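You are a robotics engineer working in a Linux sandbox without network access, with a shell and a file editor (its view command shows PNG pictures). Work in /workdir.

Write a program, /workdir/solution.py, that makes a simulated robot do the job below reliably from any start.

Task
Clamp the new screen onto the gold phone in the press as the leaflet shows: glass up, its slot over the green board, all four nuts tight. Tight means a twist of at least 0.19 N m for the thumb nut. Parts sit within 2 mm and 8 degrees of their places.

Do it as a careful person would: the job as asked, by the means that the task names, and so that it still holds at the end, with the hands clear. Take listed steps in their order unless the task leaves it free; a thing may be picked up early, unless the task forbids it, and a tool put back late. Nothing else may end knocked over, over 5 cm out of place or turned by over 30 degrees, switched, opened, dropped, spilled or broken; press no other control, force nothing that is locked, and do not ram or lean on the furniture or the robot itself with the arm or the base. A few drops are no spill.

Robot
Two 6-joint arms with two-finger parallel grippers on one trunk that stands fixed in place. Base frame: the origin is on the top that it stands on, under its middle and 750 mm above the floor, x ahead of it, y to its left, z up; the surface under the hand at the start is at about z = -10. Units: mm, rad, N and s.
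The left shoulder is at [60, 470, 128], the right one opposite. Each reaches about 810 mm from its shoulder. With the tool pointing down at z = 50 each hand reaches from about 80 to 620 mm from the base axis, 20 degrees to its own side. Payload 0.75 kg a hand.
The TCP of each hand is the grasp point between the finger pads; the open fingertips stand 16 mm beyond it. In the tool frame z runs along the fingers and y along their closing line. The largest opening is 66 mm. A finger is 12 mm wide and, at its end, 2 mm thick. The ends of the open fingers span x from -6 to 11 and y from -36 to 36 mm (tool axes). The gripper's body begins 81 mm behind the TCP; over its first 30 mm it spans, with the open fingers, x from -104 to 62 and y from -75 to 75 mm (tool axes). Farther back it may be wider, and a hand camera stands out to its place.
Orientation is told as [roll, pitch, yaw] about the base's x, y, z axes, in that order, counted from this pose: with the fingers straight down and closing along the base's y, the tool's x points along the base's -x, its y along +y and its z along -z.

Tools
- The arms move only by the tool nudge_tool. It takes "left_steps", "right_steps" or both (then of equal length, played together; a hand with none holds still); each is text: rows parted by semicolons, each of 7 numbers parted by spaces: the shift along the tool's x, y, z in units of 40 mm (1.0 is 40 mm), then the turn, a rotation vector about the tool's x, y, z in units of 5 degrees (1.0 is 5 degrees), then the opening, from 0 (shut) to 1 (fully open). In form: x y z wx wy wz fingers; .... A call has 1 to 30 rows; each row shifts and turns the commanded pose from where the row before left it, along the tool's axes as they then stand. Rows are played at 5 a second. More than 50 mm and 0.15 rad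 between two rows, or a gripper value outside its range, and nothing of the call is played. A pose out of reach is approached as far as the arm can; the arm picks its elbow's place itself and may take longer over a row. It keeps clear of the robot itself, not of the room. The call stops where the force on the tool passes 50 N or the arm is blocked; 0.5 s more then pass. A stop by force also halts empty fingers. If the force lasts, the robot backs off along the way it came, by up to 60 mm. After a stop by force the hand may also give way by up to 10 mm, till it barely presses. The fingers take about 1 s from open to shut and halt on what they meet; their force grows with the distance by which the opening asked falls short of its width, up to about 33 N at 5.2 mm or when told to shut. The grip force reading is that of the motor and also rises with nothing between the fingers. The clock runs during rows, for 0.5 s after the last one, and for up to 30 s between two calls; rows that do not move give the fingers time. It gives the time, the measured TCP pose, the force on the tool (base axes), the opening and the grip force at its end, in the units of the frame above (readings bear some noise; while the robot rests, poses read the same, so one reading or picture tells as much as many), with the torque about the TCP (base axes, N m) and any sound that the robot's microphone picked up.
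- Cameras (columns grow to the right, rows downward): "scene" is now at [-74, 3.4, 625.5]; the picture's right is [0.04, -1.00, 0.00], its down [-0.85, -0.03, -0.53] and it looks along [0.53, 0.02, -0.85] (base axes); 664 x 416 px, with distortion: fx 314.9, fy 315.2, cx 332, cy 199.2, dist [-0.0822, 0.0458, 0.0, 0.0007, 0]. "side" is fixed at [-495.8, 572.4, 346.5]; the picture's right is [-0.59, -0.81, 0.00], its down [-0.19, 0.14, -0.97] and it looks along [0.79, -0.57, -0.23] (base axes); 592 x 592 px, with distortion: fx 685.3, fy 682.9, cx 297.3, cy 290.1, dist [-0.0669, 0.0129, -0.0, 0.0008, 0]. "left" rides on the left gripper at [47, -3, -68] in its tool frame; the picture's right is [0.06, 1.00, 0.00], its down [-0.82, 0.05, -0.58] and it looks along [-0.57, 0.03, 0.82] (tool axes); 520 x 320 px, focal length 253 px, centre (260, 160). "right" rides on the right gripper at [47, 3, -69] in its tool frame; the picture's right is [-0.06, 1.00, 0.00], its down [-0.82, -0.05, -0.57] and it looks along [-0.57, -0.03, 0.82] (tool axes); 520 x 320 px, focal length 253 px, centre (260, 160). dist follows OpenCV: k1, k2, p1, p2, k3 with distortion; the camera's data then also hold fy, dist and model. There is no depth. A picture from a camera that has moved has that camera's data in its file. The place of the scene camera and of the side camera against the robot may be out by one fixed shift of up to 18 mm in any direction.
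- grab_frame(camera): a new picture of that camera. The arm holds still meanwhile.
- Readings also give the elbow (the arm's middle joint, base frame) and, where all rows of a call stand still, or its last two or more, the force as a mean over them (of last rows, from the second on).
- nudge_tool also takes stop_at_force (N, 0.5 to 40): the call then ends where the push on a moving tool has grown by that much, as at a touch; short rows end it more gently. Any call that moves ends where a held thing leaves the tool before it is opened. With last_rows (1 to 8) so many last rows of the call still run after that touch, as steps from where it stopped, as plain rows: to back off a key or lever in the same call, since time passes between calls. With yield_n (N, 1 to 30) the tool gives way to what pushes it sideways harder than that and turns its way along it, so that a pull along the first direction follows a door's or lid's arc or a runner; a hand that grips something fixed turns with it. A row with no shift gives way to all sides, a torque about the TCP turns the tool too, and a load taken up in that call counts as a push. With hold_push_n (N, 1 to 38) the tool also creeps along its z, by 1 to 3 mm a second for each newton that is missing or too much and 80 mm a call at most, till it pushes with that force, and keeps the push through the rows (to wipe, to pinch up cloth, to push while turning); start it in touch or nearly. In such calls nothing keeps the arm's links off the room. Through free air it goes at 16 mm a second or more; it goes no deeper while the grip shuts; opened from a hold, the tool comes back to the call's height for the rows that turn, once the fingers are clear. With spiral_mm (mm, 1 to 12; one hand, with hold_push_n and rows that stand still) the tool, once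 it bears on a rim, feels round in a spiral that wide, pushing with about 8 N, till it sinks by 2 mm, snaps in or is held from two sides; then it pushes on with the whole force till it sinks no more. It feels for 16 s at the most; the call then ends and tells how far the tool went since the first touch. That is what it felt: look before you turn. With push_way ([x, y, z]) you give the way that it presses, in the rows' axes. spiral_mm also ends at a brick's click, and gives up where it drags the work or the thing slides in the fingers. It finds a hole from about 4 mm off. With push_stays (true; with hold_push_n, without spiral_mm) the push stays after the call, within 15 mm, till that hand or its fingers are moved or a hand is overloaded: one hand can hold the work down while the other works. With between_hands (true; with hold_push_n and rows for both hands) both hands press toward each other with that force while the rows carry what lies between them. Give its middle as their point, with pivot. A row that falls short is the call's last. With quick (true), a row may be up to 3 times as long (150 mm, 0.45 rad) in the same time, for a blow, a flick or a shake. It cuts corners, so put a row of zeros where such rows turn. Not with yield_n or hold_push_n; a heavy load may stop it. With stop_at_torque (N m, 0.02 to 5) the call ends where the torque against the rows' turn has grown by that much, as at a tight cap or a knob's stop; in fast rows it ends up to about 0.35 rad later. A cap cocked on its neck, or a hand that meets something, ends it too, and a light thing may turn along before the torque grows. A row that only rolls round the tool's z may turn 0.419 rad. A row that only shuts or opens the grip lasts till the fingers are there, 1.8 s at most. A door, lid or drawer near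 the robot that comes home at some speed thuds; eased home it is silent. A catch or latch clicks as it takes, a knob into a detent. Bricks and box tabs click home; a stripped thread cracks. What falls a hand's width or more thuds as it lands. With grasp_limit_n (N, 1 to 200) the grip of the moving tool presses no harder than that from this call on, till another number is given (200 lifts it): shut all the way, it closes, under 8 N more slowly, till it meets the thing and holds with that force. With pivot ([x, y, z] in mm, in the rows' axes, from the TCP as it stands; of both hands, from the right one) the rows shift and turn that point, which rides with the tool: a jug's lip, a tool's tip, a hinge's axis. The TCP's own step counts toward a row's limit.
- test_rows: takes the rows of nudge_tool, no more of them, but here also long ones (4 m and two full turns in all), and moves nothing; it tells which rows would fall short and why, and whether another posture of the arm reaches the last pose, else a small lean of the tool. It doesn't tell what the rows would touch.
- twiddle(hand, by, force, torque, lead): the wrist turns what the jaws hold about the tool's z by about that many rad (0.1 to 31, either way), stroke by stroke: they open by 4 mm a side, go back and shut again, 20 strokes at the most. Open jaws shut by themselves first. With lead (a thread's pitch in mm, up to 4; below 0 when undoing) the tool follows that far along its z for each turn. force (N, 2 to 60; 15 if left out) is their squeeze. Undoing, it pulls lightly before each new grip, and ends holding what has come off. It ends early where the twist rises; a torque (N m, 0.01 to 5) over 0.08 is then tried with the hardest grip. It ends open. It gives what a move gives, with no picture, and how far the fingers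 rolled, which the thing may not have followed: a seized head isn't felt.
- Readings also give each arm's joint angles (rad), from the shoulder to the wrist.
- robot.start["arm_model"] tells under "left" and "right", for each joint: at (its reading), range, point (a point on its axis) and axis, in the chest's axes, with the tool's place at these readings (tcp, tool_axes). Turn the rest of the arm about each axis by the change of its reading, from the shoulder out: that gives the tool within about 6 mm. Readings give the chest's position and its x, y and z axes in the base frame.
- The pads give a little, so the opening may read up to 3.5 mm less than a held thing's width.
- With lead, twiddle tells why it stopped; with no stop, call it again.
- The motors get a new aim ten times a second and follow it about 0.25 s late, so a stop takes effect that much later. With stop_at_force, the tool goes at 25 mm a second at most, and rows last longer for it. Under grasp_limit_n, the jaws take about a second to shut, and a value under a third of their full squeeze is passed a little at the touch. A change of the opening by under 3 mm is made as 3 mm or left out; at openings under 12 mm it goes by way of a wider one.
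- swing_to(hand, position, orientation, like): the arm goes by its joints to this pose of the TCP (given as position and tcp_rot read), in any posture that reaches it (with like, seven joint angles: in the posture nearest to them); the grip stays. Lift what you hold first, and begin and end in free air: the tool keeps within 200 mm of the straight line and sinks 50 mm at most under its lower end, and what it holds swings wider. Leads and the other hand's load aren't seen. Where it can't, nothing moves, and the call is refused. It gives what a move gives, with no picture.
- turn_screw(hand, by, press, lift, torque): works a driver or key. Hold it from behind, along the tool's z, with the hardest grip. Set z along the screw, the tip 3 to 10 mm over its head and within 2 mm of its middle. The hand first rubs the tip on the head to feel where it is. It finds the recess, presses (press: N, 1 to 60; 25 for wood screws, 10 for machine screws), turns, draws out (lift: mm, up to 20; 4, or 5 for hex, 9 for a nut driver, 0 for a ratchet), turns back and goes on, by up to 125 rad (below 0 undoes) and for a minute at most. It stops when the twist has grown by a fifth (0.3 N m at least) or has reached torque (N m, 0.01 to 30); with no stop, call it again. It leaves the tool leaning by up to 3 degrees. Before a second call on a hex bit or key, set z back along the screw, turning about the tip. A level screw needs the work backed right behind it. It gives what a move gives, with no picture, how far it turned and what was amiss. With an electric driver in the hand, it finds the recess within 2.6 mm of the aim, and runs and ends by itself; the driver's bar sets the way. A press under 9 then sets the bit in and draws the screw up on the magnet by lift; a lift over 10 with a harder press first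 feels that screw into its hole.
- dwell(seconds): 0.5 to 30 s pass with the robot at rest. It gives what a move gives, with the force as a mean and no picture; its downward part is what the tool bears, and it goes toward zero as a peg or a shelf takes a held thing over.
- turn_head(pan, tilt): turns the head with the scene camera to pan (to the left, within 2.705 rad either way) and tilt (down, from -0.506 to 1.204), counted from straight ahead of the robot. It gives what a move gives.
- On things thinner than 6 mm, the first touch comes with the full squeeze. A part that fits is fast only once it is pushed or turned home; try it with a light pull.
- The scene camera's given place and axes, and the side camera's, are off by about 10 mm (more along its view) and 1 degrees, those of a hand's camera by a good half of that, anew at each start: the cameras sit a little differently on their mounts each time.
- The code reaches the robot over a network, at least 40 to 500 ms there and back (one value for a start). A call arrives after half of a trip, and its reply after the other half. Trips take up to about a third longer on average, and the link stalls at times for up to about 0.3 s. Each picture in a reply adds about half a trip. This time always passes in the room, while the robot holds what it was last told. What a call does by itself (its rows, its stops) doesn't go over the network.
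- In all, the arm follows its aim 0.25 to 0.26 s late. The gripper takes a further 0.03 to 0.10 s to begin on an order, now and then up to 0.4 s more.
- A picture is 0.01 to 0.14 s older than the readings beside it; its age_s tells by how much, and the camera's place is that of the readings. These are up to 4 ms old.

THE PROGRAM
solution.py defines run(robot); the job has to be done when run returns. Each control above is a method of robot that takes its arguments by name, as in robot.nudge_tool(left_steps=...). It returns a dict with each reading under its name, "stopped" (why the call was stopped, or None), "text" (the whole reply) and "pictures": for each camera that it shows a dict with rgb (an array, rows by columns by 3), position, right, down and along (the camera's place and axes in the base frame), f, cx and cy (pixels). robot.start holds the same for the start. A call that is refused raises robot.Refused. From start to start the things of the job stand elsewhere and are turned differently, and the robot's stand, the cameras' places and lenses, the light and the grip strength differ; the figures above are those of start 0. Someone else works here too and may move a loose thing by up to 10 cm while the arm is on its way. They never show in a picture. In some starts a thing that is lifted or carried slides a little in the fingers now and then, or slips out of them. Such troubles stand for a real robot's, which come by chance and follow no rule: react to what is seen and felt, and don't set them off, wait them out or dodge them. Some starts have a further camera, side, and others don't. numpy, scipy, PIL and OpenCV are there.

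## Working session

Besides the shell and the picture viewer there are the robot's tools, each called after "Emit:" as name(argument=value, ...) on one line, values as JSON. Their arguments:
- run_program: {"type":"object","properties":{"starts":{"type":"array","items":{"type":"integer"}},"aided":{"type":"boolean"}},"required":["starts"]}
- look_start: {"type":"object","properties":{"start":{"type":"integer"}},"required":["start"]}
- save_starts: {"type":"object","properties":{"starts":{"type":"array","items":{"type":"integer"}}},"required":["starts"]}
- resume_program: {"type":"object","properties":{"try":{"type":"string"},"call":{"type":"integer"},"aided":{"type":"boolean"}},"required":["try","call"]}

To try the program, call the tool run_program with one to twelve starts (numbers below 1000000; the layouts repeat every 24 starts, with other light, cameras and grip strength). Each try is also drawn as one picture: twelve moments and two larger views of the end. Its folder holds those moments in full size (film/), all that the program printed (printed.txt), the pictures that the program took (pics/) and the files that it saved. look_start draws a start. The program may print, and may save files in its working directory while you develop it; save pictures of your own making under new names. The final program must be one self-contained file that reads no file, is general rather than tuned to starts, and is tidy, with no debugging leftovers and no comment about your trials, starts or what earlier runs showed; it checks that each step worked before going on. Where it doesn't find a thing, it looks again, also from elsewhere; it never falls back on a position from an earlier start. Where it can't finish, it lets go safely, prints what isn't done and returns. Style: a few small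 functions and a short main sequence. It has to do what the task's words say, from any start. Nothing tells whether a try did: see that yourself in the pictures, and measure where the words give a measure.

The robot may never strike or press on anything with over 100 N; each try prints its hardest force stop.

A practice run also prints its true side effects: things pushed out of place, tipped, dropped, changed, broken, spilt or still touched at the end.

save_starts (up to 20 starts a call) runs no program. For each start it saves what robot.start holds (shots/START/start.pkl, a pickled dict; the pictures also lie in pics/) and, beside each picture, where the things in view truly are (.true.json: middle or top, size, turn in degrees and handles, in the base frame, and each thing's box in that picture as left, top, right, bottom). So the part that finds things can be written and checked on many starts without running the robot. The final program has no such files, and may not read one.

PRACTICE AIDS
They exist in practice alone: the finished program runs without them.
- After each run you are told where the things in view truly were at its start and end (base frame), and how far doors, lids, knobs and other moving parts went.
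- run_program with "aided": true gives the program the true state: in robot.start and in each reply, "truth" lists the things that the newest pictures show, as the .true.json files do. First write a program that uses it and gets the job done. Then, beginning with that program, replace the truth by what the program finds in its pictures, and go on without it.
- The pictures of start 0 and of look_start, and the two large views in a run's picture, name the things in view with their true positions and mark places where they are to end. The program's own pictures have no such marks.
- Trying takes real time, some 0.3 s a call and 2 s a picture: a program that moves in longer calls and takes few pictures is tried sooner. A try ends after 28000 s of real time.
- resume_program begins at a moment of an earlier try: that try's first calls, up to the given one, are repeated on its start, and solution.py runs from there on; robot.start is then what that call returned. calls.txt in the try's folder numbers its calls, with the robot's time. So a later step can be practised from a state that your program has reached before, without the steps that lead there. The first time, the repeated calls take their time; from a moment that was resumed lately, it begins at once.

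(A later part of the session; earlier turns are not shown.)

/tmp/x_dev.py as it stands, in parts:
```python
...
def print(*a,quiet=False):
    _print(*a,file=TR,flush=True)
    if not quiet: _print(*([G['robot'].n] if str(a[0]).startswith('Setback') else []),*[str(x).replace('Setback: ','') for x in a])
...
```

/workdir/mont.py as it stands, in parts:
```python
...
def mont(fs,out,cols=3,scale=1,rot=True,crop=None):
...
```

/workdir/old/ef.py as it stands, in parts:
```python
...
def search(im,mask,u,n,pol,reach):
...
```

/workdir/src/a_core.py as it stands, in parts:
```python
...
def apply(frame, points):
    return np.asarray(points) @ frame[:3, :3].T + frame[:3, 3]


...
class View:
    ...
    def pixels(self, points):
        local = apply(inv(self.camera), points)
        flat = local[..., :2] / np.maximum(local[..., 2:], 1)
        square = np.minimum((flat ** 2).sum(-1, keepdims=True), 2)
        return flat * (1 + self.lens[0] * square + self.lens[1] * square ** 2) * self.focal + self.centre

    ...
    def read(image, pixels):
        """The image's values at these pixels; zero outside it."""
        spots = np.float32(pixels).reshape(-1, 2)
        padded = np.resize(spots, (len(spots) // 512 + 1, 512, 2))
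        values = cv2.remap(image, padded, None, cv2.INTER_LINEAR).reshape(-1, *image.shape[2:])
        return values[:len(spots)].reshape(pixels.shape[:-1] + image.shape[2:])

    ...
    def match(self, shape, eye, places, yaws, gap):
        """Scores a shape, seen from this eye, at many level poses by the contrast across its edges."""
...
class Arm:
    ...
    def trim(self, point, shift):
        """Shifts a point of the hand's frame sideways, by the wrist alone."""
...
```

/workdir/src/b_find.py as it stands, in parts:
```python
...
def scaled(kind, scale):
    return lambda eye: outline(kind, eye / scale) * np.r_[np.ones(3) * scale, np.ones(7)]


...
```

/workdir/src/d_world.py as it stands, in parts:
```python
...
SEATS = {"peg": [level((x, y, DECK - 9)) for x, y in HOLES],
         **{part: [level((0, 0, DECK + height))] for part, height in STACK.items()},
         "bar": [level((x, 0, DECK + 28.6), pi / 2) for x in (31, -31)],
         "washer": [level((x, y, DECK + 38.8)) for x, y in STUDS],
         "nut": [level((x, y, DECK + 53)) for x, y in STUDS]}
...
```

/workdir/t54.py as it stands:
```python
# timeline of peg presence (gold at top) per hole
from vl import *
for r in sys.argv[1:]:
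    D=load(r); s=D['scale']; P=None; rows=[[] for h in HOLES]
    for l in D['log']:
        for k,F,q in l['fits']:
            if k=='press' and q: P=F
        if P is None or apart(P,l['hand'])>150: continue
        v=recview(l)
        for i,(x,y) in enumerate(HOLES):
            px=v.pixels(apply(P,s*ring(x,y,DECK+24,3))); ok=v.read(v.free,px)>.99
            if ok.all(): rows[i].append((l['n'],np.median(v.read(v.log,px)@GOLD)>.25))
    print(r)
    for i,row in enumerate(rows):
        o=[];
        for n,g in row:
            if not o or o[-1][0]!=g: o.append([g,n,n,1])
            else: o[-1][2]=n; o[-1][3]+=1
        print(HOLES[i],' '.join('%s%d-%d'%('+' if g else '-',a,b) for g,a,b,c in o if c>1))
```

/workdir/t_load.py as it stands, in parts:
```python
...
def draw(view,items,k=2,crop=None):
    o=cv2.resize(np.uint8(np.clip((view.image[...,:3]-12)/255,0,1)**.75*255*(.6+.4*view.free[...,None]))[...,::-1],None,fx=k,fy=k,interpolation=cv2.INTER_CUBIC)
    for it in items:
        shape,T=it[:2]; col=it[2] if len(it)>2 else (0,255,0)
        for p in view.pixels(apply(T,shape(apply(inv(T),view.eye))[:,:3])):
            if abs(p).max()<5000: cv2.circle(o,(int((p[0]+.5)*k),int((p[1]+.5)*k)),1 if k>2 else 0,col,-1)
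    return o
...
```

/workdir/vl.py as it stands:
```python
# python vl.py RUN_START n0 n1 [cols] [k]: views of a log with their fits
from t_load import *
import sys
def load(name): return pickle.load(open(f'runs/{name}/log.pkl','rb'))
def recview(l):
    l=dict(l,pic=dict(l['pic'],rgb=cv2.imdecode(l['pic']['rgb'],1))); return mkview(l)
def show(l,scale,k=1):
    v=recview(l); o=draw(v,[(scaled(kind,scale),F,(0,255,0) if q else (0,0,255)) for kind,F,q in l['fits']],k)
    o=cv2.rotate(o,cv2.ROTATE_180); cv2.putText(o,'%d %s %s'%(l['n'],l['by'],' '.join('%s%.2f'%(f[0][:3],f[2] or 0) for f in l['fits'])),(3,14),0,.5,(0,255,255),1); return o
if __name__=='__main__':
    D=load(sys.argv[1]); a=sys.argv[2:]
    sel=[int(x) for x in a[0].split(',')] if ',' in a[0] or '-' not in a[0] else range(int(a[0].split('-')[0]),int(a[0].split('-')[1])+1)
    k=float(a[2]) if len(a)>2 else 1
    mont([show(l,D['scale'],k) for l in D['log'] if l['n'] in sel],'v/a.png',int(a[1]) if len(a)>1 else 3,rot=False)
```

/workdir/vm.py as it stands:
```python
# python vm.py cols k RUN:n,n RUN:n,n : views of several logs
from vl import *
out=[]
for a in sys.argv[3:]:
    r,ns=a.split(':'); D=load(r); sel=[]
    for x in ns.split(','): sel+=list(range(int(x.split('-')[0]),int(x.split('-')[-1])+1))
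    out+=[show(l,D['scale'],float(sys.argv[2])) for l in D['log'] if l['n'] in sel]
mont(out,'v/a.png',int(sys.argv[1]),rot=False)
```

View /workdir/v/a.png

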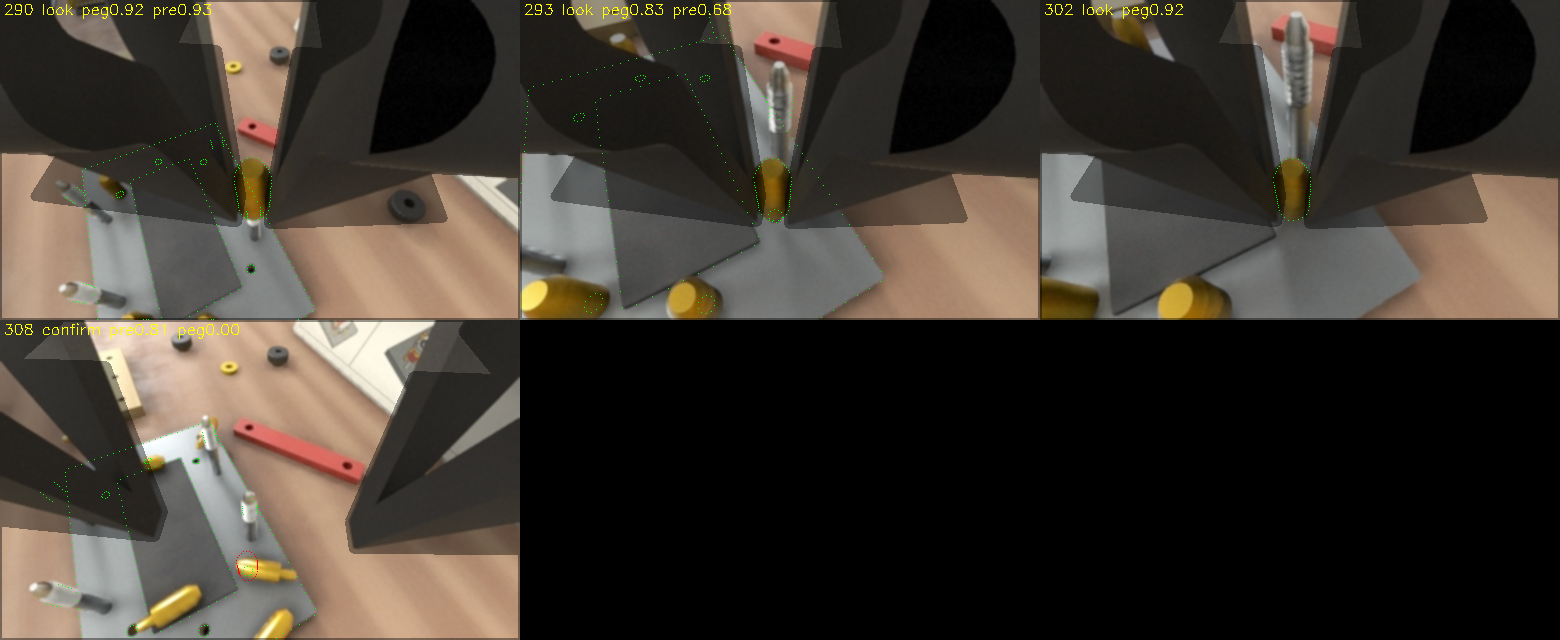

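```bash
cd /workdir && cat > t55.py <<'EOF'
# hand rise during ease/relax at each release
from vl import *
import re
R=[]
for d in sorted(glob.glob('runs/038*')+glob.glob('runs/04[23]*')):
    try: D=load(d[5:])
    except Exception: continue
    C=[c for c in D['calls'] if c[1]=='nudge_tool']; tr=open(d+'/trace.txt').read()
    steps=[(int(m[2]),m[1]) for m in re.finditer(r'step \d+ (\w+) call (\d+)',tr)]
    for i,(n,k,a,o) in enumerate(C):
        if a.get('grasp_limit_n')==3:
            h='left' if 'left_steps' in a else 'right'; z=[c[3][h+'_position'][2] for c in C[i-2:i+2]]; part=[p for c,p in steps if c<n][-1]
            row=np.array(C[i-1][2][h+'_steps'].split(';')[0].split(),float)
            bad=bool(re.search(r'\n +%d refit %s 0.00'%(n+4,part),tr))
            R.append((d[5:],n,part,-row[2]*40,z[1]-z[0],z[2]-z[0],z[3]-z[0],C[i-2][3][h+'_wrist_force'][2],bad))
for p in SEATS:
    A=np.array([r[3:] for r in R if r[2]==p],float); print(p,len(A),'rise after relax pct',np.percentile(A[:,2],[5,25,50,75,90,97]),'cmd',np.percentile(A[:,0],[5,50,95]))
for r in R:
    if r[-1] and r[2]=='peg' or r[5]>3 and r[2] in('peg','nut') or r[:2]==('042_start29',1065): print(r[:3],np.array(r[3:],float))
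EOF
python t55.py
```

```text
peg 174 rise after relax pct [-0.1   0.    0.1   0.9   1.77  3.26] cmd [ 5.47 10.95 16.97]
phone 19 rise after relax pct [-0.2  -0.05  0.1   0.2   0.58  2.14] cmd [ 7.83 10.84 13.69]
screen 20 rise after relax pct [0.   0.   0.25 0.38 0.83 1.44] cmd [ 7.19  9.9  13.45]
pad 35 rise after relax pct [-0.3  -0.05  0.    0.2   0.76  1.88] cmd [ 5.27  9.6  13.63]
plate 22 rise after relax pct [-0.19 -0.1   0.    0.1   0.2   0.74] cmd [ 4.66  9.48 13.34]
bar 34 rise after relax pct [-0.17 -0.1   0.    0.25  1.15  2.1 ] cmd [ 6.7   9.45 14.28]
washer 68 rise after relax pct [-0.1   0.1   0.4   0.85  1.58  3.  ] cmd [ 7.16 12.36 17.42]
nut 64 rise after relax pct [-0.1   0.    0.1   0.32  0.9   1.31] cmd [ 7.06 11.57 14.92]
('038_start0', 272, 'peg') [10.03 -0.1   0.3   0.3   6.7   1.  ]
('038_start14', 265, 'peg') [10.96  2.2   5.6   5.8   4.7   1.  ]
('038_start16', 251, 'peg') [12.06  2.    4.    4.7   5.4   0.  ]
('038_start17', 258, 'peg') [16.93  4.1   8.    8.    8.6   0.  ]
('038_start19', 169, 'peg') [18.78  8.2   8.5   8.5   3.7   0.  ]
('038_start19', 256, 'peg') [17.11  1.5   2.8   4.5   8.    1.  ]
('038_start19', 372, 'peg') [6.45 0.   0.5  0.7  1.2  1.  ]
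('038_start19', 550, 'peg') [18.78  1.    3.3   3.6   9.4   1.  ]
('038_start19', 716, 'peg') [14.91  1.1   1.3   1.4   8.6   1.  ]
('042_start29', 1065, 'nut') [12.04  0.    0.    0.    4.8   0.  ]
('042_start30', 211, 'peg') [17.5 -0.1 -0.1 -0.1 19.8  1. ]
('042_start30', 346, 'peg') [10.01  0.    0.1   0.    3.6   1.  ]
('042_start30', 439, 'peg') [ 7.56  0.1   0.1  -0.1   4.2   1.  ]
('042_start31', 221, 'peg') [11.88  1.4   1.5   2.8   3.8   1.  ]
('042_start31', 331, 'peg') [15.61  1.1   3.1   3.7   3.6   0.  ]
('042_start31', 1699, 'peg') [7.29 0.   0.   1.3  2.8  1.  ]
('042_start36', 290, 'peg') [15.82  2.8   3.    3.1   6.5   1.  ]
('042_start36', 398, 'peg') [12.71  0.1   0.3   0.8   8.1   1.  ]
('042_start36', 537, 'peg') [11.37  1.2   2.9   2.7   5.2   1.  ]
('042_start36', 613, 'peg') [ 4.07  0.    0.6   4.3  10.2   1.  ]
('042_start36', 704, 'peg') [12.62  0.   -0.2  -0.4   4.2   1.  ]
('042_start36', 880, 'peg') [10.44  0.1   0.3   1.9   8.2   1.  ]
('042_start36', 969, 'peg') [ 8.29 -0.1   0.   -0.3   6.2   1.  ]
('042_start36', 1098, 'peg') [11.1 -0.1 -0.1 -0.1  4.   1. ]
('042_start36', 1664, 'peg') [11.21 -0.1  -0.2  -0.1   7.8   1.  ]
('042_start36', 1782, 'peg') [11.89 -0.1   0.1   1.8  11.2   1.  ]
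('042_start36', 2158, 'peg') [3.63 0.   0.   0.1  8.1  1.  ]
('042_start36', 2228, 'peg') [ 5.44  0.    0.    0.2  10.3   1.  ]
('042_start36', 2357, 'peg') [10.75 -0.1  -0.3  -1.5   5.2   1.  ]
('042_start42', 307, 'peg') [15.34  0.1   0.1   0.1  13.2   1.  ]
('042_start42', 1052, 'peg') [7.91 0.   0.   0.   9.5  1.  ]
('042_start42', 1182, 'peg') [ 4.92  0.1   0.2   0.3  10.1   1.  ]
('042_start46', 292, 'peg') [17.06  3.1   3.1   3.9  10.4   0.  ]
('043_start34', 304, 'peg') [12.95  2.9   5.1   5.4   4.1   1.  ]
```

```bash
cd /workdir; rm v/a.png; python vm.py 3 1 042_start29:1029,1056,1059,1069,1077,1085
```

```text
(no output)
```

View /workdir/v/a.png

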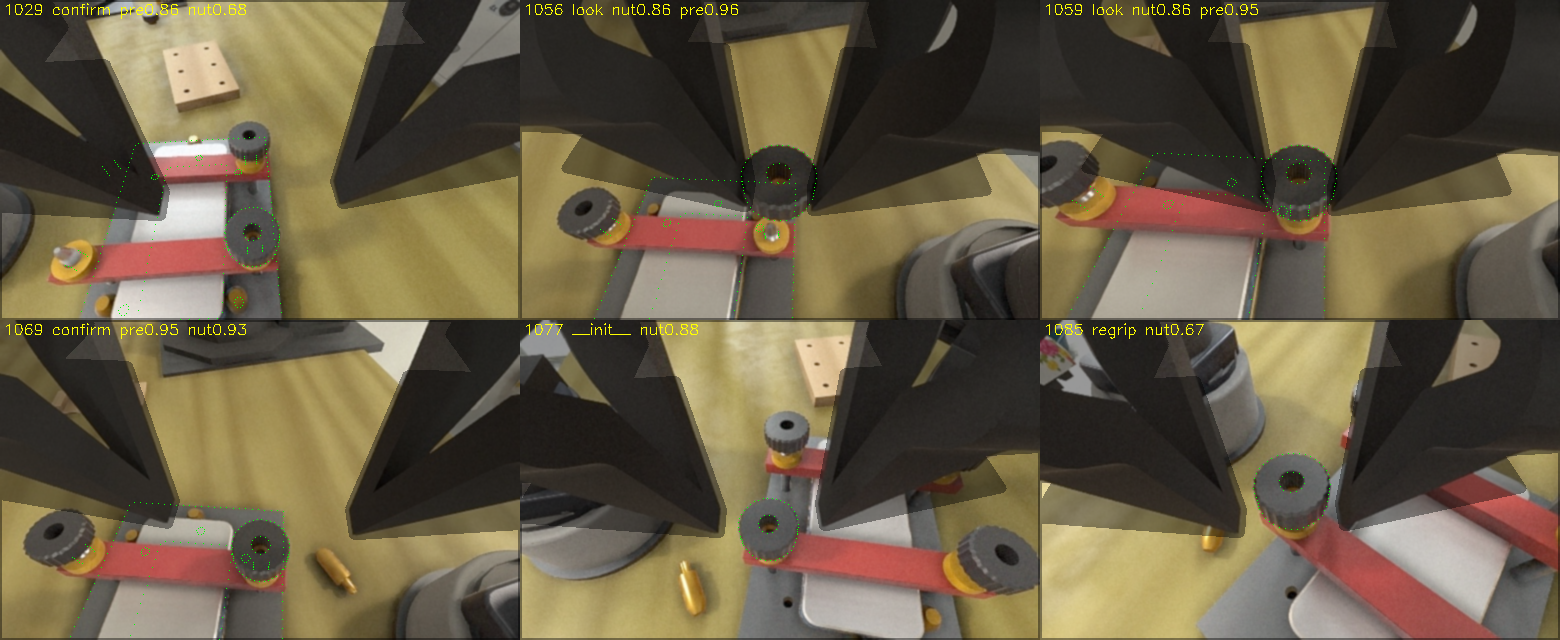

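```bash
cd /workdir && cat > tc.py <<'EOF'
# python tc.py RUN a b : readings of calls
from vl import *
D=load(sys.argv[1])
for n,k,a,o in D['calls']:
    if int(sys.argv[2])<=n<=int(sys.argv[3]) and k=='nudge_tool':
        h='left' if 'left_steps' in a else 'right'
        print(n,h[0],*o[h+'_position'],'|',*np.degrees(o[h+'_tcp_rot']).round(1),'|',*o[h+'_wrist_force'],'|',*o[h+'_wrist_torque'],'|',o[h+'_width'],o[h+'_grasp_force'],*[l for l in o['text'].split('\n') if 'heard' in l],*[v if 'steps' not in k else '%drows'%(v.count(';')+1) for k,v in a.items()])
EOF
python tc.py 042_start29 1058 1068; python t54.py 038_start21 | cut -c1-200;  grep -n "step" runs/038_start21/trace.txt | tail -8
```

```text
1058 l 122.4 -60.5 81.5 | -5.7 -2.8 -109.4 | 3.8 -14.2 0.4 | 0.13 0.07 0.06 | 23.0 32.6 5rows
1060 l 122.4 -60.5 81.5 | -5.7 -2.8 -109.4 | 2.3 -14.2 1.0 | 0.13 0.04 0.1 | 23.0 33.0 3rows
1062 l 121.9 -61.3 79.5 | -5.7 -3.0 -109.6 | 1.3 -4.6 2.7 | 0.17 -0.05 0.07 | 23.0 32.7 5rows
1063 l 121.9 -61.8 76.4 | -5.6 -3.2 -109.6 | -2.4 14.7 4.8 | -0.14 -0.19 0.13 | 23.0 33.3 5rows
1064 l 121.9 -61.8 76.4 | -5.6 -3.2 -109.6 | 0.1 -1.1 2.1 | -0.09 -0.31 0.03 | 23.0 32.9 1rows
1065 l 121.9 -61.9 76.4 | -5.6 -3.2 -109.6 | -1.3 0.1 1.5 | 0.18 -0.12 0.0 | 23.8 3.3 2rows 3
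1066 l 121.7 -63.0 76.4 | -5.7 -3.5 -109.5 | -0.4 5.8 -1.6 | 0.02 -0.07 0.03 | 36.9 0.1 2rows
1067 l 121.7 -64.1 110.4 | -5.6 -3.6 -109.7 | 1.1 -5.6 -2.1 | 0.02 0.06 -0.05 | 36.9 0.1 6rows
1068 l 121.7 -64.1 110.8 | -5.6 -3.6 -109.7 | 0.8 -7.5 -2.3 | 0.05 0.06 -0.02 | 65.7 0.0 2rows
038_start21
(68.5, 0) +117-282 +296-298 -312-315 +328-330 -345-348 +360-362 -412-425 +427-1104
(50, 36) -101-155 +169-270 +285-298 +315-330 +348-362 -412-415 +425-692 +780-787 -1045-1104
(50, -36) -117-129 +132-270 +285-298 +315-330 +348-362 -412-415 +425-780 +792-819 +823-865 +869-953 +957-1104
(-50, 36) -129-246 +266-742 -752-755 -761-774 +780-795 -819-1104
(-50, -36) -117-211 +214-758 -819-1104
(-68.5, 0) +193-506 -509-520 +586-648 -651-661 +694-718 +758-774 +819-1104
777:step 19 nut call 823 t 1376
811:step 19 nut call 869 t 1457
841:step 19 nut call 911 t 1529
875:step 19 nut call 957 t 1604
909:step 19 nut call 1003 t 1678
939:step 19 nut call 1045 t 1755
969:step 19 nut call 1087 t 1830
996:Not done, since a step failed again and again. Parts left to fit: nut. The nuts are not all tight.
```

```bash
cd /workdir && cat > t56.py <<'EOF'
import re,glob,numpy as np,sys
np.set_printoptions(suppress=True,precision=1,linewidth=170)
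P={}
for d in sorted(glob.glob('runs/%s*'%sys.argv[1])):
    part=None; L=[]
    for l in open(d+'/trace.txt'):
        m=re.match(r'step \d+ (\w+)',l)
        if m: part=m[1]
        m=re.search(r'\((-?[\d.]+), -?\d+\) cost',l)
        if m: style=float(m[1]); L=[]; top='toppled' in l
        m=re.search(r'load (.*) \[(.*)\] pitch (.*)',l)
        if m and not top: L.append([max(map(float,m[1].split())),*map(float,m[2].split()),float(m[3])+np.degrees(style)])
        if 'CONFIRM' in l and L: P.setdefault(part,[]).append(L[-1]+list(map(float,l.split('[')[1].split(']')[0].split())))
for p,A in P.items():
    A=np.array(A); print(p,len(A),'share',np.percentile(A[:,0]*100,[5,50]),'pitch',np.percentile(A[:,4],[0,10,50,90,100]),'conf',A[:,5:].mean(0),A[:,5:].std(0))
EOF
python t56.py 042
```

```text
peg 68 share [ 72.3 100. ] pitch [-4.3 -2.8 -0.7 -0.1  2.5] conf [-0.   0.  -0.1] [0.3 0.3 0.1]
phone 11 share [70.5 82. ] pitch [-0.8 -0.6 -0.2  0.2  0.2] conf [-0.1  0.1  0.8] [0.6 0.5 0.4]
screen 11 share [91. 96.] pitch [-1.2 -0.3  0.3  0.5  0.6] conf [0.4 0.  0.1] [0.7 0.7 0.1]
pad 11 share [91.5 98. ] pitch [-0.2 -0.2  0.1  0.5  0.7] conf [-0.4 -0.   0.7] [1.  0.6 0.3]
plate 11 share [87.5 91. ] pitch [-0.6 -0.4  0.4  0.8  0.9] conf [-1.2 -0.1 -0.4] [1.  0.7 0.4]
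bar 22 share [80.  91.5] pitch [-1.5 -1.3 -0.1  0.5  0.9] conf [ 0.1 -0.1  0. ] [0.2 0.7 0.9]
washer 44 share [85.3 95. ] pitch [-2.3 -1.7 -0.9  0.1 13.2] conf [-0.1 -0.   1.1] [0.5 0.8 0.9]
nut 44 share [78. 87.] pitch [0.8 1.7 3.4 5.7 6.9] conf [ 0.  -0.2 -0.7] [0.5 0.4 0.5]
```

```bash
cd /workdir && ./tt 042_start30 192 208;  ./tt 042_start42 286 301; ./tt 042_start42 374 390
```

```text
 192 refit peg 0.88 [ 0.3 0.1 0.1 0.1 -0.1 0.1] z-1.2
 193 grip 9.9 33.0
 194 move z39.5 [ 0.4 -0.6 -0.6 -0.2 -0.1 0.1] F [-0.6 -1.2 -5.3]
 195 load 1.00 [ -4.1 0.1 -15.6] pitch 8.5
 196 move z117.5 [ 0.4 -0.5 -0.4 0. -0.4 -0.5] F [ 8.7 12.5 1.4]
 197 load 0.44 0.67 0.42 0.67 0.62 0.65 0.53 0.28 0.60 [ -4.6 0.2 -13.7] pitch 10.5
 197 refit press 0.98 [ 0.3 0.2 0.5 -0.1 0.1 0. ] z0.1
 198 move z77.0 [-1. 1.2 0.8 -0.1 -0.3 0.3] F [0.3 1.9 3.7]
 199 move z31.6 [-0.4 0.1 0. 0.2 -0. 0. ] F [0.2 1.1 3.4]
 200 load 0.35 0.69 0.58 0.50 0.64 0.50 0.70 0.32 0.60 [ 1.2 0.2 -15.2] pitch -21.7
 slid? 200 peg [ 5.8 -0. -1.5] 0.70
 200 refit press 0.89 [-0.2 0.2 -0.1 -0. 0.2 0. ] z0.1
 201 move z31.6 [-0.3 1.4 -0.4 -0.3 0.1 0.2] F [ 6.7 11.1 -2. ]
 203 trim [ 0.3 -1.3] moved [ 0.5 -0.9]
 204 lower z24.0 [ 1.4 0.4 4.5 0.1 -0.3 0.1] F [-1. -0.2 7.5]
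 205 lower z22.0 [ 2.2 1.9 6.6 0.7 -0.7 0.1] F [ 2.8 4.4 10.6]
 206 load 0.50 0.60 0.70 [-6.2 0.2 -4.7] pitch -4.2
 slid? 206 peg [-7.4 0. 10.6] 0.70
 TROUBLE 206 fit_in
Setback: the peg has turned in the fingers.
 207 move z110.0 [ 1.5 -1.8 1.9 0.6 -0.7 0.1] F [ 6.5 10.2 0.5]
 208 move z19.2 [ 0.5 0.6 1. 0.1 -0. -0.4] F [1.4 2. 3.8]
 286 grip 9.9 33.2
 287 move z41.4 [ 0.6 0.1 -0.7 -0.1 -0.1 0.1] F [ 1.5 0.8 -5.4]
 288 load 1.00 [ -5.4 0.1 -16.6] pitch 17.0
 289 move z118.8 [-1.7 -0.9 2.9 0.5 -0.3 -0. ] F [ 4.8 8.7 -0.9]
 290 load 0.59 0.57 0.57 [ -5.4 0.1 -16.6] pitch 17.0
 slid? 290 peg [0. 0. 0.] 0.59
 290 refit press 0.91 [0.2 0.1 0.7 0. 0. 0. ] z0.5
 291 move z77.0 [-0.4 0.4 -0.4 -0.1 -0.1 -0. ] F [0. 1.3 3.2]
 292 move z35.4 [ 0.4 -0.3 -2.4 0.2 0. 0.3] F [1. 3.2 2.1]
 293 load 0.59 0.36 0.41 [ -5.4 0.1 -16.6] pitch 17.0
 slid? 293 peg [0. 0. 0.] 0.59
 293 refit press 0.92 [-0.4 0.1 -0.2 0.2 -0. -0. ] z0.3
 295 trim [-1. -0.] moved [-0.7 -1. ]
 297 trim [-0.1 0.5] moved [-1.1 0.7]
 298 lower z27.3 [ 0.8 1.5 2. 0.3 -0.1 -0.2] F [0.8 1.3 3.1]
 299 lower z19.1 [-0.4 0. 1.6 -0.1 0.2 -0. ] F [-0.5 -1.3 5.7]
 300 load 0.41 0.33 0.53 0.39 0.50 0.21 0.30 0.24 0.64 [ 10.3 0.3 -13.7] pitch -41.2
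 slid? 300 peg [15.7 0.1 2.9] 0.64
 TROUBLE 300 fit_in
Setback: the peg has turned in the fingers.
 374 pick z-0.2 [ 0.2 0.4 2.6 0. -0. 0.1] F [-1. 1.7 8. ]
 375 refit toppled peg 0.92 [ 0.4 -0.4 -0.8 -0.4 -0.5 0.2] z-1.2
 376 grip 10.3 32.5
 377 move z27.2 [ 0.3 1.3 0.7 0.4 0.1 -0.5] F [ 0.2 6.8 -4.7]
 378 load 0.74 0.76 0.86 [-22.3 0.1 -16.7] pitch 48.8
 380 move z129.2 [-0.6 -2.1 1.9 0.4 0.3 0.1] F [ 8.9 8.9 -1.1]
 381 load 0.73 0.76 0.88 [-22.8 0.2 -16.8] pitch 48.7
 381 refit press 0.78 [ 0.3 0.6 0.2 -0. 0. 0.1] z0.3
 382 move z77.0 [ 2.3 -0.1 -0.7 -0.2 0.2 -0.2] F [ 2. -0.1 2.6]
 383 move z46.0 [-0.8 1. 0.4 0. 0.3 -0. ] F [1.4 0.7 2.8]
 384 load 0.59 0.66 0.70 [-22.8 0.2 -16.8] pitch 48.7
 384 refit press 0.94 [ 0. 0.3 0.7 0.1 -0.3 0.1] z1.0
 386 trim [ 0.4 -1.2] moved [ 0.2 -0.8]
 387 lower z38.7 [-0.2 -0.4 2.2 0.1 0.1 0.1] F [ 0.3 -0.9 4.6]
 388 lower z30.6 [-0.2 2.3 10.3 1. 0. 0.1] F [ 1.3 -3.2 12.7]
 389 load 0.41 0.46 0.29 0.43 0.42 0.47 0.44 0.33 0.68 [-10.2 0.4 -25.8] pitch 8.2
 slid? 389 peg [12.5 0.2 -9. ] 0.68
 TROUBLE 389 fit_in
Setback: the peg has turned in the fingers.
```

```bash
cd /workdir && cat zoom.py; cat > vz.py <<'EOF'
# python vz.py cols k half RUN:n,n ... : crops round the fingertips
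from vl import *
out=[]; k=float(sys.argv[2]); h=int(sys.argv[3])
for a in sys.argv[4:]:
    r,ns=a.split(':'); D=load(r); sel=[]
    for x in ns.split(','): sel+=list(range(int(x.split('-')[0]),int(x.split('-')[-1])+1))
    for l in D['log']:
        if l['n'] in sel:
            v=recview(l); o=draw(v,[(scaled(kind,D['scale']),F,(0,255,0) if q else (0,0,255)) for kind,F,q in l['fits'][:1]],k)
            c=(v.pixels(apply(l['hand'],[(-2,0,0)]))[0]+.5)*k
            o=cv2.rotate(cv2.getRectSubPix(o,(int(2*h*k),int(2*h*k)),tuple(map(float,c))),cv2.ROTATE_180); cv2.putText(o,'%s %d'%(r.split('start')[1],l['n']),(3,14),0,.5,(0,255,255),1); out.append(o)
mont(out,'v/a.png',int(sys.argv[1]),rot=False)
EOF
rm v/a.png; python vz.py 6 2.6 48 042_start30:195,197,200,206 042_start42:288,290,293,300,378,381,384,389
```

```text
# python zoom.py RUN n,n,n cols k half: crops around the fitted thing
from vl import *
D=load(sys.argv[1]); sel=[int(x) for x in sys.argv[2].split(',')]; k=int(sys.argv[4]); h=int(sys.argv[5]); out=[]
for l in D['log']:
    if l['n'] in sel:
        v=recview(l); kind,F,q=l['fits'][0]
        c=v.pixels(apply(F,np.array([[0,0,5.]])))[0]
        for fits in ([],[(scaled(kind,D['scale']),F,(0,255,0))]):
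            o=draw(v,fits,k); o=cv2.getRectSubPix(o,(2*h*k,2*h*k),(float(c[0]*k),float(c[1]*k))); out.append(cv2.rotate(o,cv2.ROTATE_180))
mont(out,'v/a.png',int(sys.argv[3]),rot=False)
```

View /workdir/v/a.png

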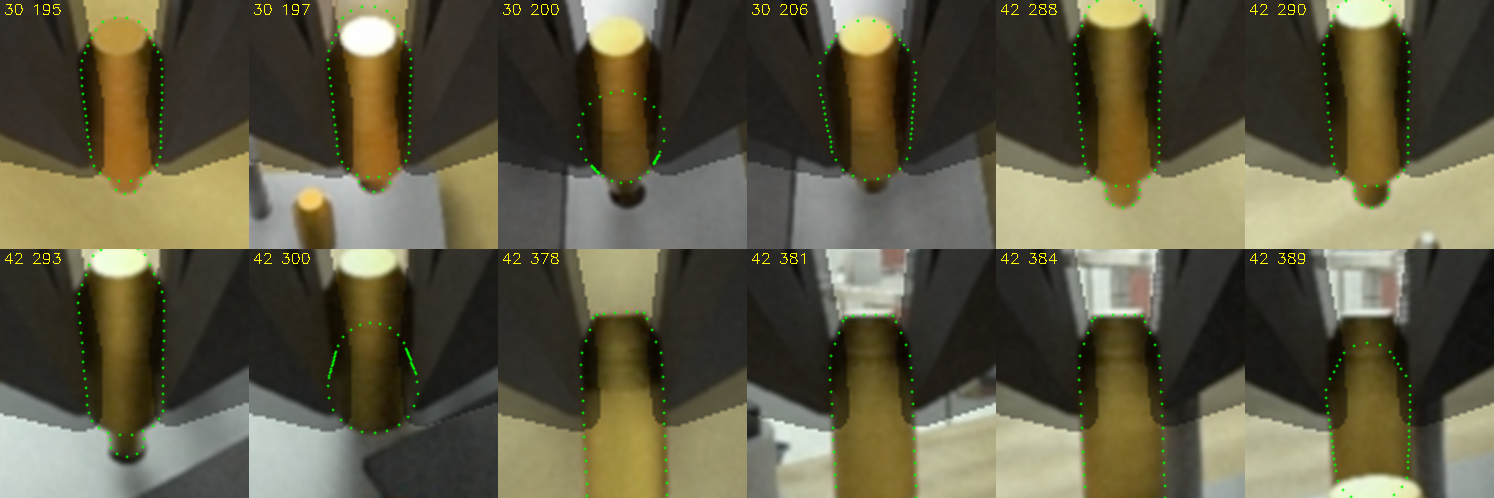

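```bash
cd /workdir && ./tt 042_start30 515 524; grep -h -B3 "load" runs/042*/trace.txt | grep -A3 "refit pad" | grep grip | awk '{printf "%s ",$3}'; for s in 25 28 29 30 31 32 33 34 35 42 46; do python - <<EOF
import re
t=open('runs/042_start$s/trace.txt').read(); s=float(re.search(r'survey \d+ s ([\d.]+)',t)[1])
print($s,s,[(k,round(float(w)+1.5-{'pad':58,'washer':20}[k]*s,1),f) for k,w,f in re.findall(r'refit (pad|washer) .*\n(?:.*trim.*\n)* +\d+ grip ([\d.]+) ([\d.]+)',t) if float(f)>2])
EOF
done
```

```text
 515 move z11.7 [ 0.5 1.6 -0.3 0.2 0. 0.4] F [-0.6 -1.5 1.6]
 516 refit pad 1.00 [-0.1 0.5 -0.1 0.1 -0. -0. ] z-0.1
 518 trim [-0.6 -1.2] moved [-1.3 -1.4]
 519 pick z-1.1 [ 1.3 -0.5 1.9 -0. -0.2 -0. ] F [ 1.3 -2. 4. ]
 520 refit pad 1.00 [ 0.1 0.2 -0.1 -0. 0. 0. ] z-0.2
 521 grip 63.3 6.2
 522 move z25.5 [ 0.6 0.1 1.3 -0.1 -0.2 -0.1] F [-3.1 0.2 -4.3]
 TROUBLE 523 look
Setback: the pad is not in the hand.
59.9 63.5 59.6 59.6 54.3 54.6 54.4 61.7 54.7 56.1 55.1 61.3 61.3 25 1.055 [('pad', 5.6, '7.4'), ('pad', 5.9, '9.6'), ('pad', 0.2, '6.9'), ('pad', 3.8, '8.5'), ('washer', -0.7, '33.1'), ('washer', -0.2, '32.9'), ('washer', -1.0, '32.7'), ('washer', -1.0, '33.3')]
28 1.046 [('pad', 0.4, '5.9'), ('pad', 0.4, '6.4'), ('washer', -0.5, '29.6'), ('washer', -0.5, '30.6'), ('washer', -0.9, '29.5'), ('washer', -19.4, '22.7'), ('washer', -19.4, '23.5'), ('washer', -1.3, '29.8')]
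29 0.947 [('pad', 0.9, '6.3'), ('washer', -0.9, '32.5'), ('washer', 0.1, '32.9'), ('washer', -0.1, '32.9'), ('washer', 0.3, '33.1')]
30 0.949 [('pad', 9.8, '6.2'), ('pad', 8.9, '6.0'), ('pad', 9.8, '7.8'), ('pad', 9.2, '6.2'), ('pad', 8.0, '7.4'), ('pad', 9.8, '6.1'), ('pad', 1.1, '6.1'), ('washer', 0.2, '32.9'), ('washer', 0.2, '33.4'), ('washer', -0.4, '33.1'), ('washer', 0.2, '33.0')]
31 1.036 [('pad', 0.6, '7.9'), ('washer', -0.6, '33.4'), ('washer', -0.6, '33.1'), ('washer', -0.1, '33.4'), ('washer', -1.2, '33.5')]
32 0.944 [('pad', 1.1, '9.4'), ('washer', 0.2, '33.1'), ('washer', -0.5, '33.2'), ('washer', -0.1, '33.2'), ('washer', -0.8, '33.1')]
33 1.077 [('pad', 0.7, '5.8'), ('washer', -0.9, '29.6'), ('washer', -1.0, '30.3'), ('washer', -0.3, '29.9'), ('washer', 0.2, '29.6')]
34 0.957 [('pad', 0.7, '8.0'), ('washer', 0.4, '32.8'), ('washer', 0.4, '33.1'), ('washer', -0.1, '33.1'), ('washer', -1.0, '33.2')]
35 0.975 [('pad', 5.9, '5.5'), ('pad', 5.5, '7.1'), ('pad', 3.6, '5.0'), ('pad', 8.0, '5.7'), ('pad', 9.9, '7.5'), ('pad', 1.1, '9.5'), ('washer', 0.3, '32.9'), ('washer', 0.3, '32.8'), ('washer', 0.1, '33.1'), ('washer', 0.1, '33.5')]
42 0.963 [('pad', 6.8, '7.1'), ('pad', 0.7, '8.7'), ('washer', -0.3, '32.9'), ('washer', -0.7, '32.5'), ('washer', 0.1, '32.7'), ('washer', -0.7, '33.3')]
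46 1.072 [('pad', 0.6, '8.3'), ('pad', 0.6, '8.5'), ('washer', -0.8, '33.3'), ('washer', -0.4, '32.9'), ('washer', -0.4, '32.5'), ('washer', -1.2, '32.9')]
```

```bash
cd /workdir && python tc.py 042_start30 519 530;  python tc.py 042_start32 980 988; ./tt 042_start28 830 841; ./tt 042_start28 896 905;  for s in 28 29 30 31 32 33 34 35 42 46; do awk '/step 20/{f=1} f&&$2=="grip"&&$4>2&&$4<15{printf "%d ",$3}' runs/042_start$s/trace.txt; echo; done
```

```text
519 r 309.3 -539.9 14.6 | 1.1 1.1 55.6 | 1.3 -2.0 4.0 | 0.11 0.09 0.02 | 66.0 0.0 5rows
521 r 308.9 -539.7 14.4 | 1.2 1.1 55.6 | 1.1 0.4 9.9 | 0.04 0.14 0.0 | 63.3 6.2 2rows 8
522 r 309.3 -539.7 40.7 | 1.0 1.1 55.4 | -3.1 0.2 -4.3 | -0.01 -0.1 0.09 | 44.1 0.0 5rows
524 r 284.0 -298.8 120.4 | -2.0 1.4 13.6 | -4.4 -6.1 -1.8 | 0.09 -0.09 0.07 | 0.0 6.1 30rows
525 r 273.3 -187.8 118.5 | -2.5 -0.1 -4.8 | -4.1 -7.2 -1.7 | 0.14 -0.01 0.06 | 0.0 5.5 15rows
526 r 275.1 -179.9 31.4 | -1.6 0.1 -4.7 | 3.1 0.6 2.1 | -0.17 0.0 0.02 | 0.0 5.7 8rows
527 r 275.1 -179.8 14.9 | -1.7 0.1 -4.7 | 1.2 1.2 8.7 | -0.08 0.1 0.05 | 0.0 6.3 5rows
528 r 274.9 -179.9 14.9 | -1.7 0.1 -4.7 | -2.2 -1.9 -3.8 | 0.14 -0.16 -0.03 | 0.0 5.7 1rows
529 r 273.9 -180.8 14.8 | -1.9 0.4 -4.8 | -0.7 -0.7 -2.5 | 0.08 -0.14 0.03 | 0.0 5.7 2rows 3
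530 r 275.5 -182.1 15.5 | -1.8 0.1 -4.6 | -0.1 -1.1 0.3 | -0.14 0.01 0.13 | 66.0 0.0 2rows
980 r 326.1 -50.1 67.8 | -1.8 4.1 -67.6 | -4.0 -4.6 -9.1 | 0.02 -0.1 -0.17 | 37.4 0.0 1rows
981 r 323.2 -47.9 70.2 | -4.2 -1.6 -151.3 | -0.2 1.4 -2.1 | -0.03 0.07 -0.12 | 38.2 0.1 12rows
982 r 324.0 -47.6 70.2 | -4.0 -1.7 -155.8 | 1.3 2.7 -1.3 | -0.02 0.09 0.08 | 38.2 0.0 1rows
984 r 325.7 -48.5 70.0 | -3.7 -1.5 -155.8 | 1.5 1.5 -1.9 | 0.0 0.1 0.08 | 38.2 0.1 3rows
986 r 327.3 -49.0 70.1 | -3.8 -1.3 -156.0 | 1.2 0.0 -0.4 | 0.06 -0.06 0.12 | 20.2 7.6 2rows 8
987 r 337.6 -58.4 70.6 | 2.4 -2.3 91.6 | -2.1 -1.6 0.4 | 0.14 -0.02 0.04 | 0.0 0.1 12rows
988 r 341.3 -60.9 70.7 | 2.4 -2.4 91.1 | 1.6 -1.6 0.9 | -0.05 -0.04 -0.05 | 11.9 0.0 2rows
 830 refit tray 1.00 [ 1.1 -2.3 -0.2 -0. 0. -1.3] z-0.2
 830 refit tray 0.00 [0. 0. 0. 0. 0. 0.] z0.0
 830 refit tray 0.00 [0. 0. 0. 0. 0. 0.] z0.0
 831 grip 32.9 0.1
 832 move z45.0 [-1.5 0.2 -1.6 -0.1 0.1 0.1] F [1.2 2.7 3.6]
 833 move z13.1 [-1.1 2.3 0.8 0.1 0.1 0.2] F [0.1 2.4 4.3]
 834 refit washer 1.00 [-0.1 0.1 2.6 0. 0. -0.4] z3.5
 836 trim [ 0.9 -2.2] moved [ 0.6 -2.4]
 837 pick z3.4 [-0.1 -1. 2. 0. -0. -0.1] F [-0.9 2. 2.9]
 838 refit washer 1.00 [ 0.1 -0.1 0.7 0. 0. -0.1] z4.1
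 839 grip 0.0 22.7
 840 move z29.5 [-0.4 -2.5 1.1 0.1 -0.1 0.1] F [-0.1 -0.8 -4.7]
 TROUBLE 841 look
Setback: the washer is not in the hand.
 896 move z45.0 [ 1.1 -1.5 -1.7 -0.2 -0.1 -0.2] F [0.2 1.7 3.8]
 897 move z13.1 [ 0.2 1.9 1. 0.1 0.1 -0.2] F [1.1 0.5 2.6]
 898 refit washer 0.94 [ 0.3 0. 2.8 0. 0. -0.4] z3.6
 900 trim [-0.1 -1.9] moved [-0.4 -2.4]
 901 pick z3.5 [ 0.5 0.6 1.9 0.2 -0.1 -0.1] F [0.9 2.1 3.7]
 902 refit washer 0.94 [ 0. -0. 0.5 0. -0. 0.5] z4.1
 903 grip 0.0 23.5
 904 move z31.1 [-0.6 0.1 0.9 0.1 0.2 0.1] F [ 0.5 -1.7 -5.1]
 TROUBLE 905 look
Setback: the washer is not in the hand.
24 24 24 24 26 25 24 25 25 25 25 25 23 23 24 25 25 25 24 25 25 25 25 25 
23 23 23 23 23 23 23 23 23 23 23 23 23 23 23 23 23 21 22 22 22 23 23 23 23 23 23 23 23 
21 21 21 21 21 23 22 22 22 22 22 23 22 22 22 22 21 23 22 23 24 24 24 23 
24 24 24 26 25 25 25 24 24 26 26 25 23 24 25 26 26 25 24 24 24 24 26 25 
21 22 22 22 22 20 20 20 22 22 20 23 23 23 20 20 21 23 23 21 21 21 23 23 23 
25 25 25 27 27 26 25 25 26 26 26 26 23 25 25 25 25 27 24 24 24 25 26 26 
21 22 22 22 23 23 21 22 22 22 23 23 22 22 22 22 23 23 21 21 22 23 23 23 
22 23 23 23 24 24 24 24 24 24 24 23 22 22 22 24 24 24 24 24 24 24 24 24 
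22 22 22 22 22 22 22 22 23 23 22 22 23 23 24 24 21 22 22 22 23 24 23 23 24 
23 23 24 24 25 26 24 24 24 24 24 26 24 24 25 25 25 26 23 23 23 24 26 26 
```

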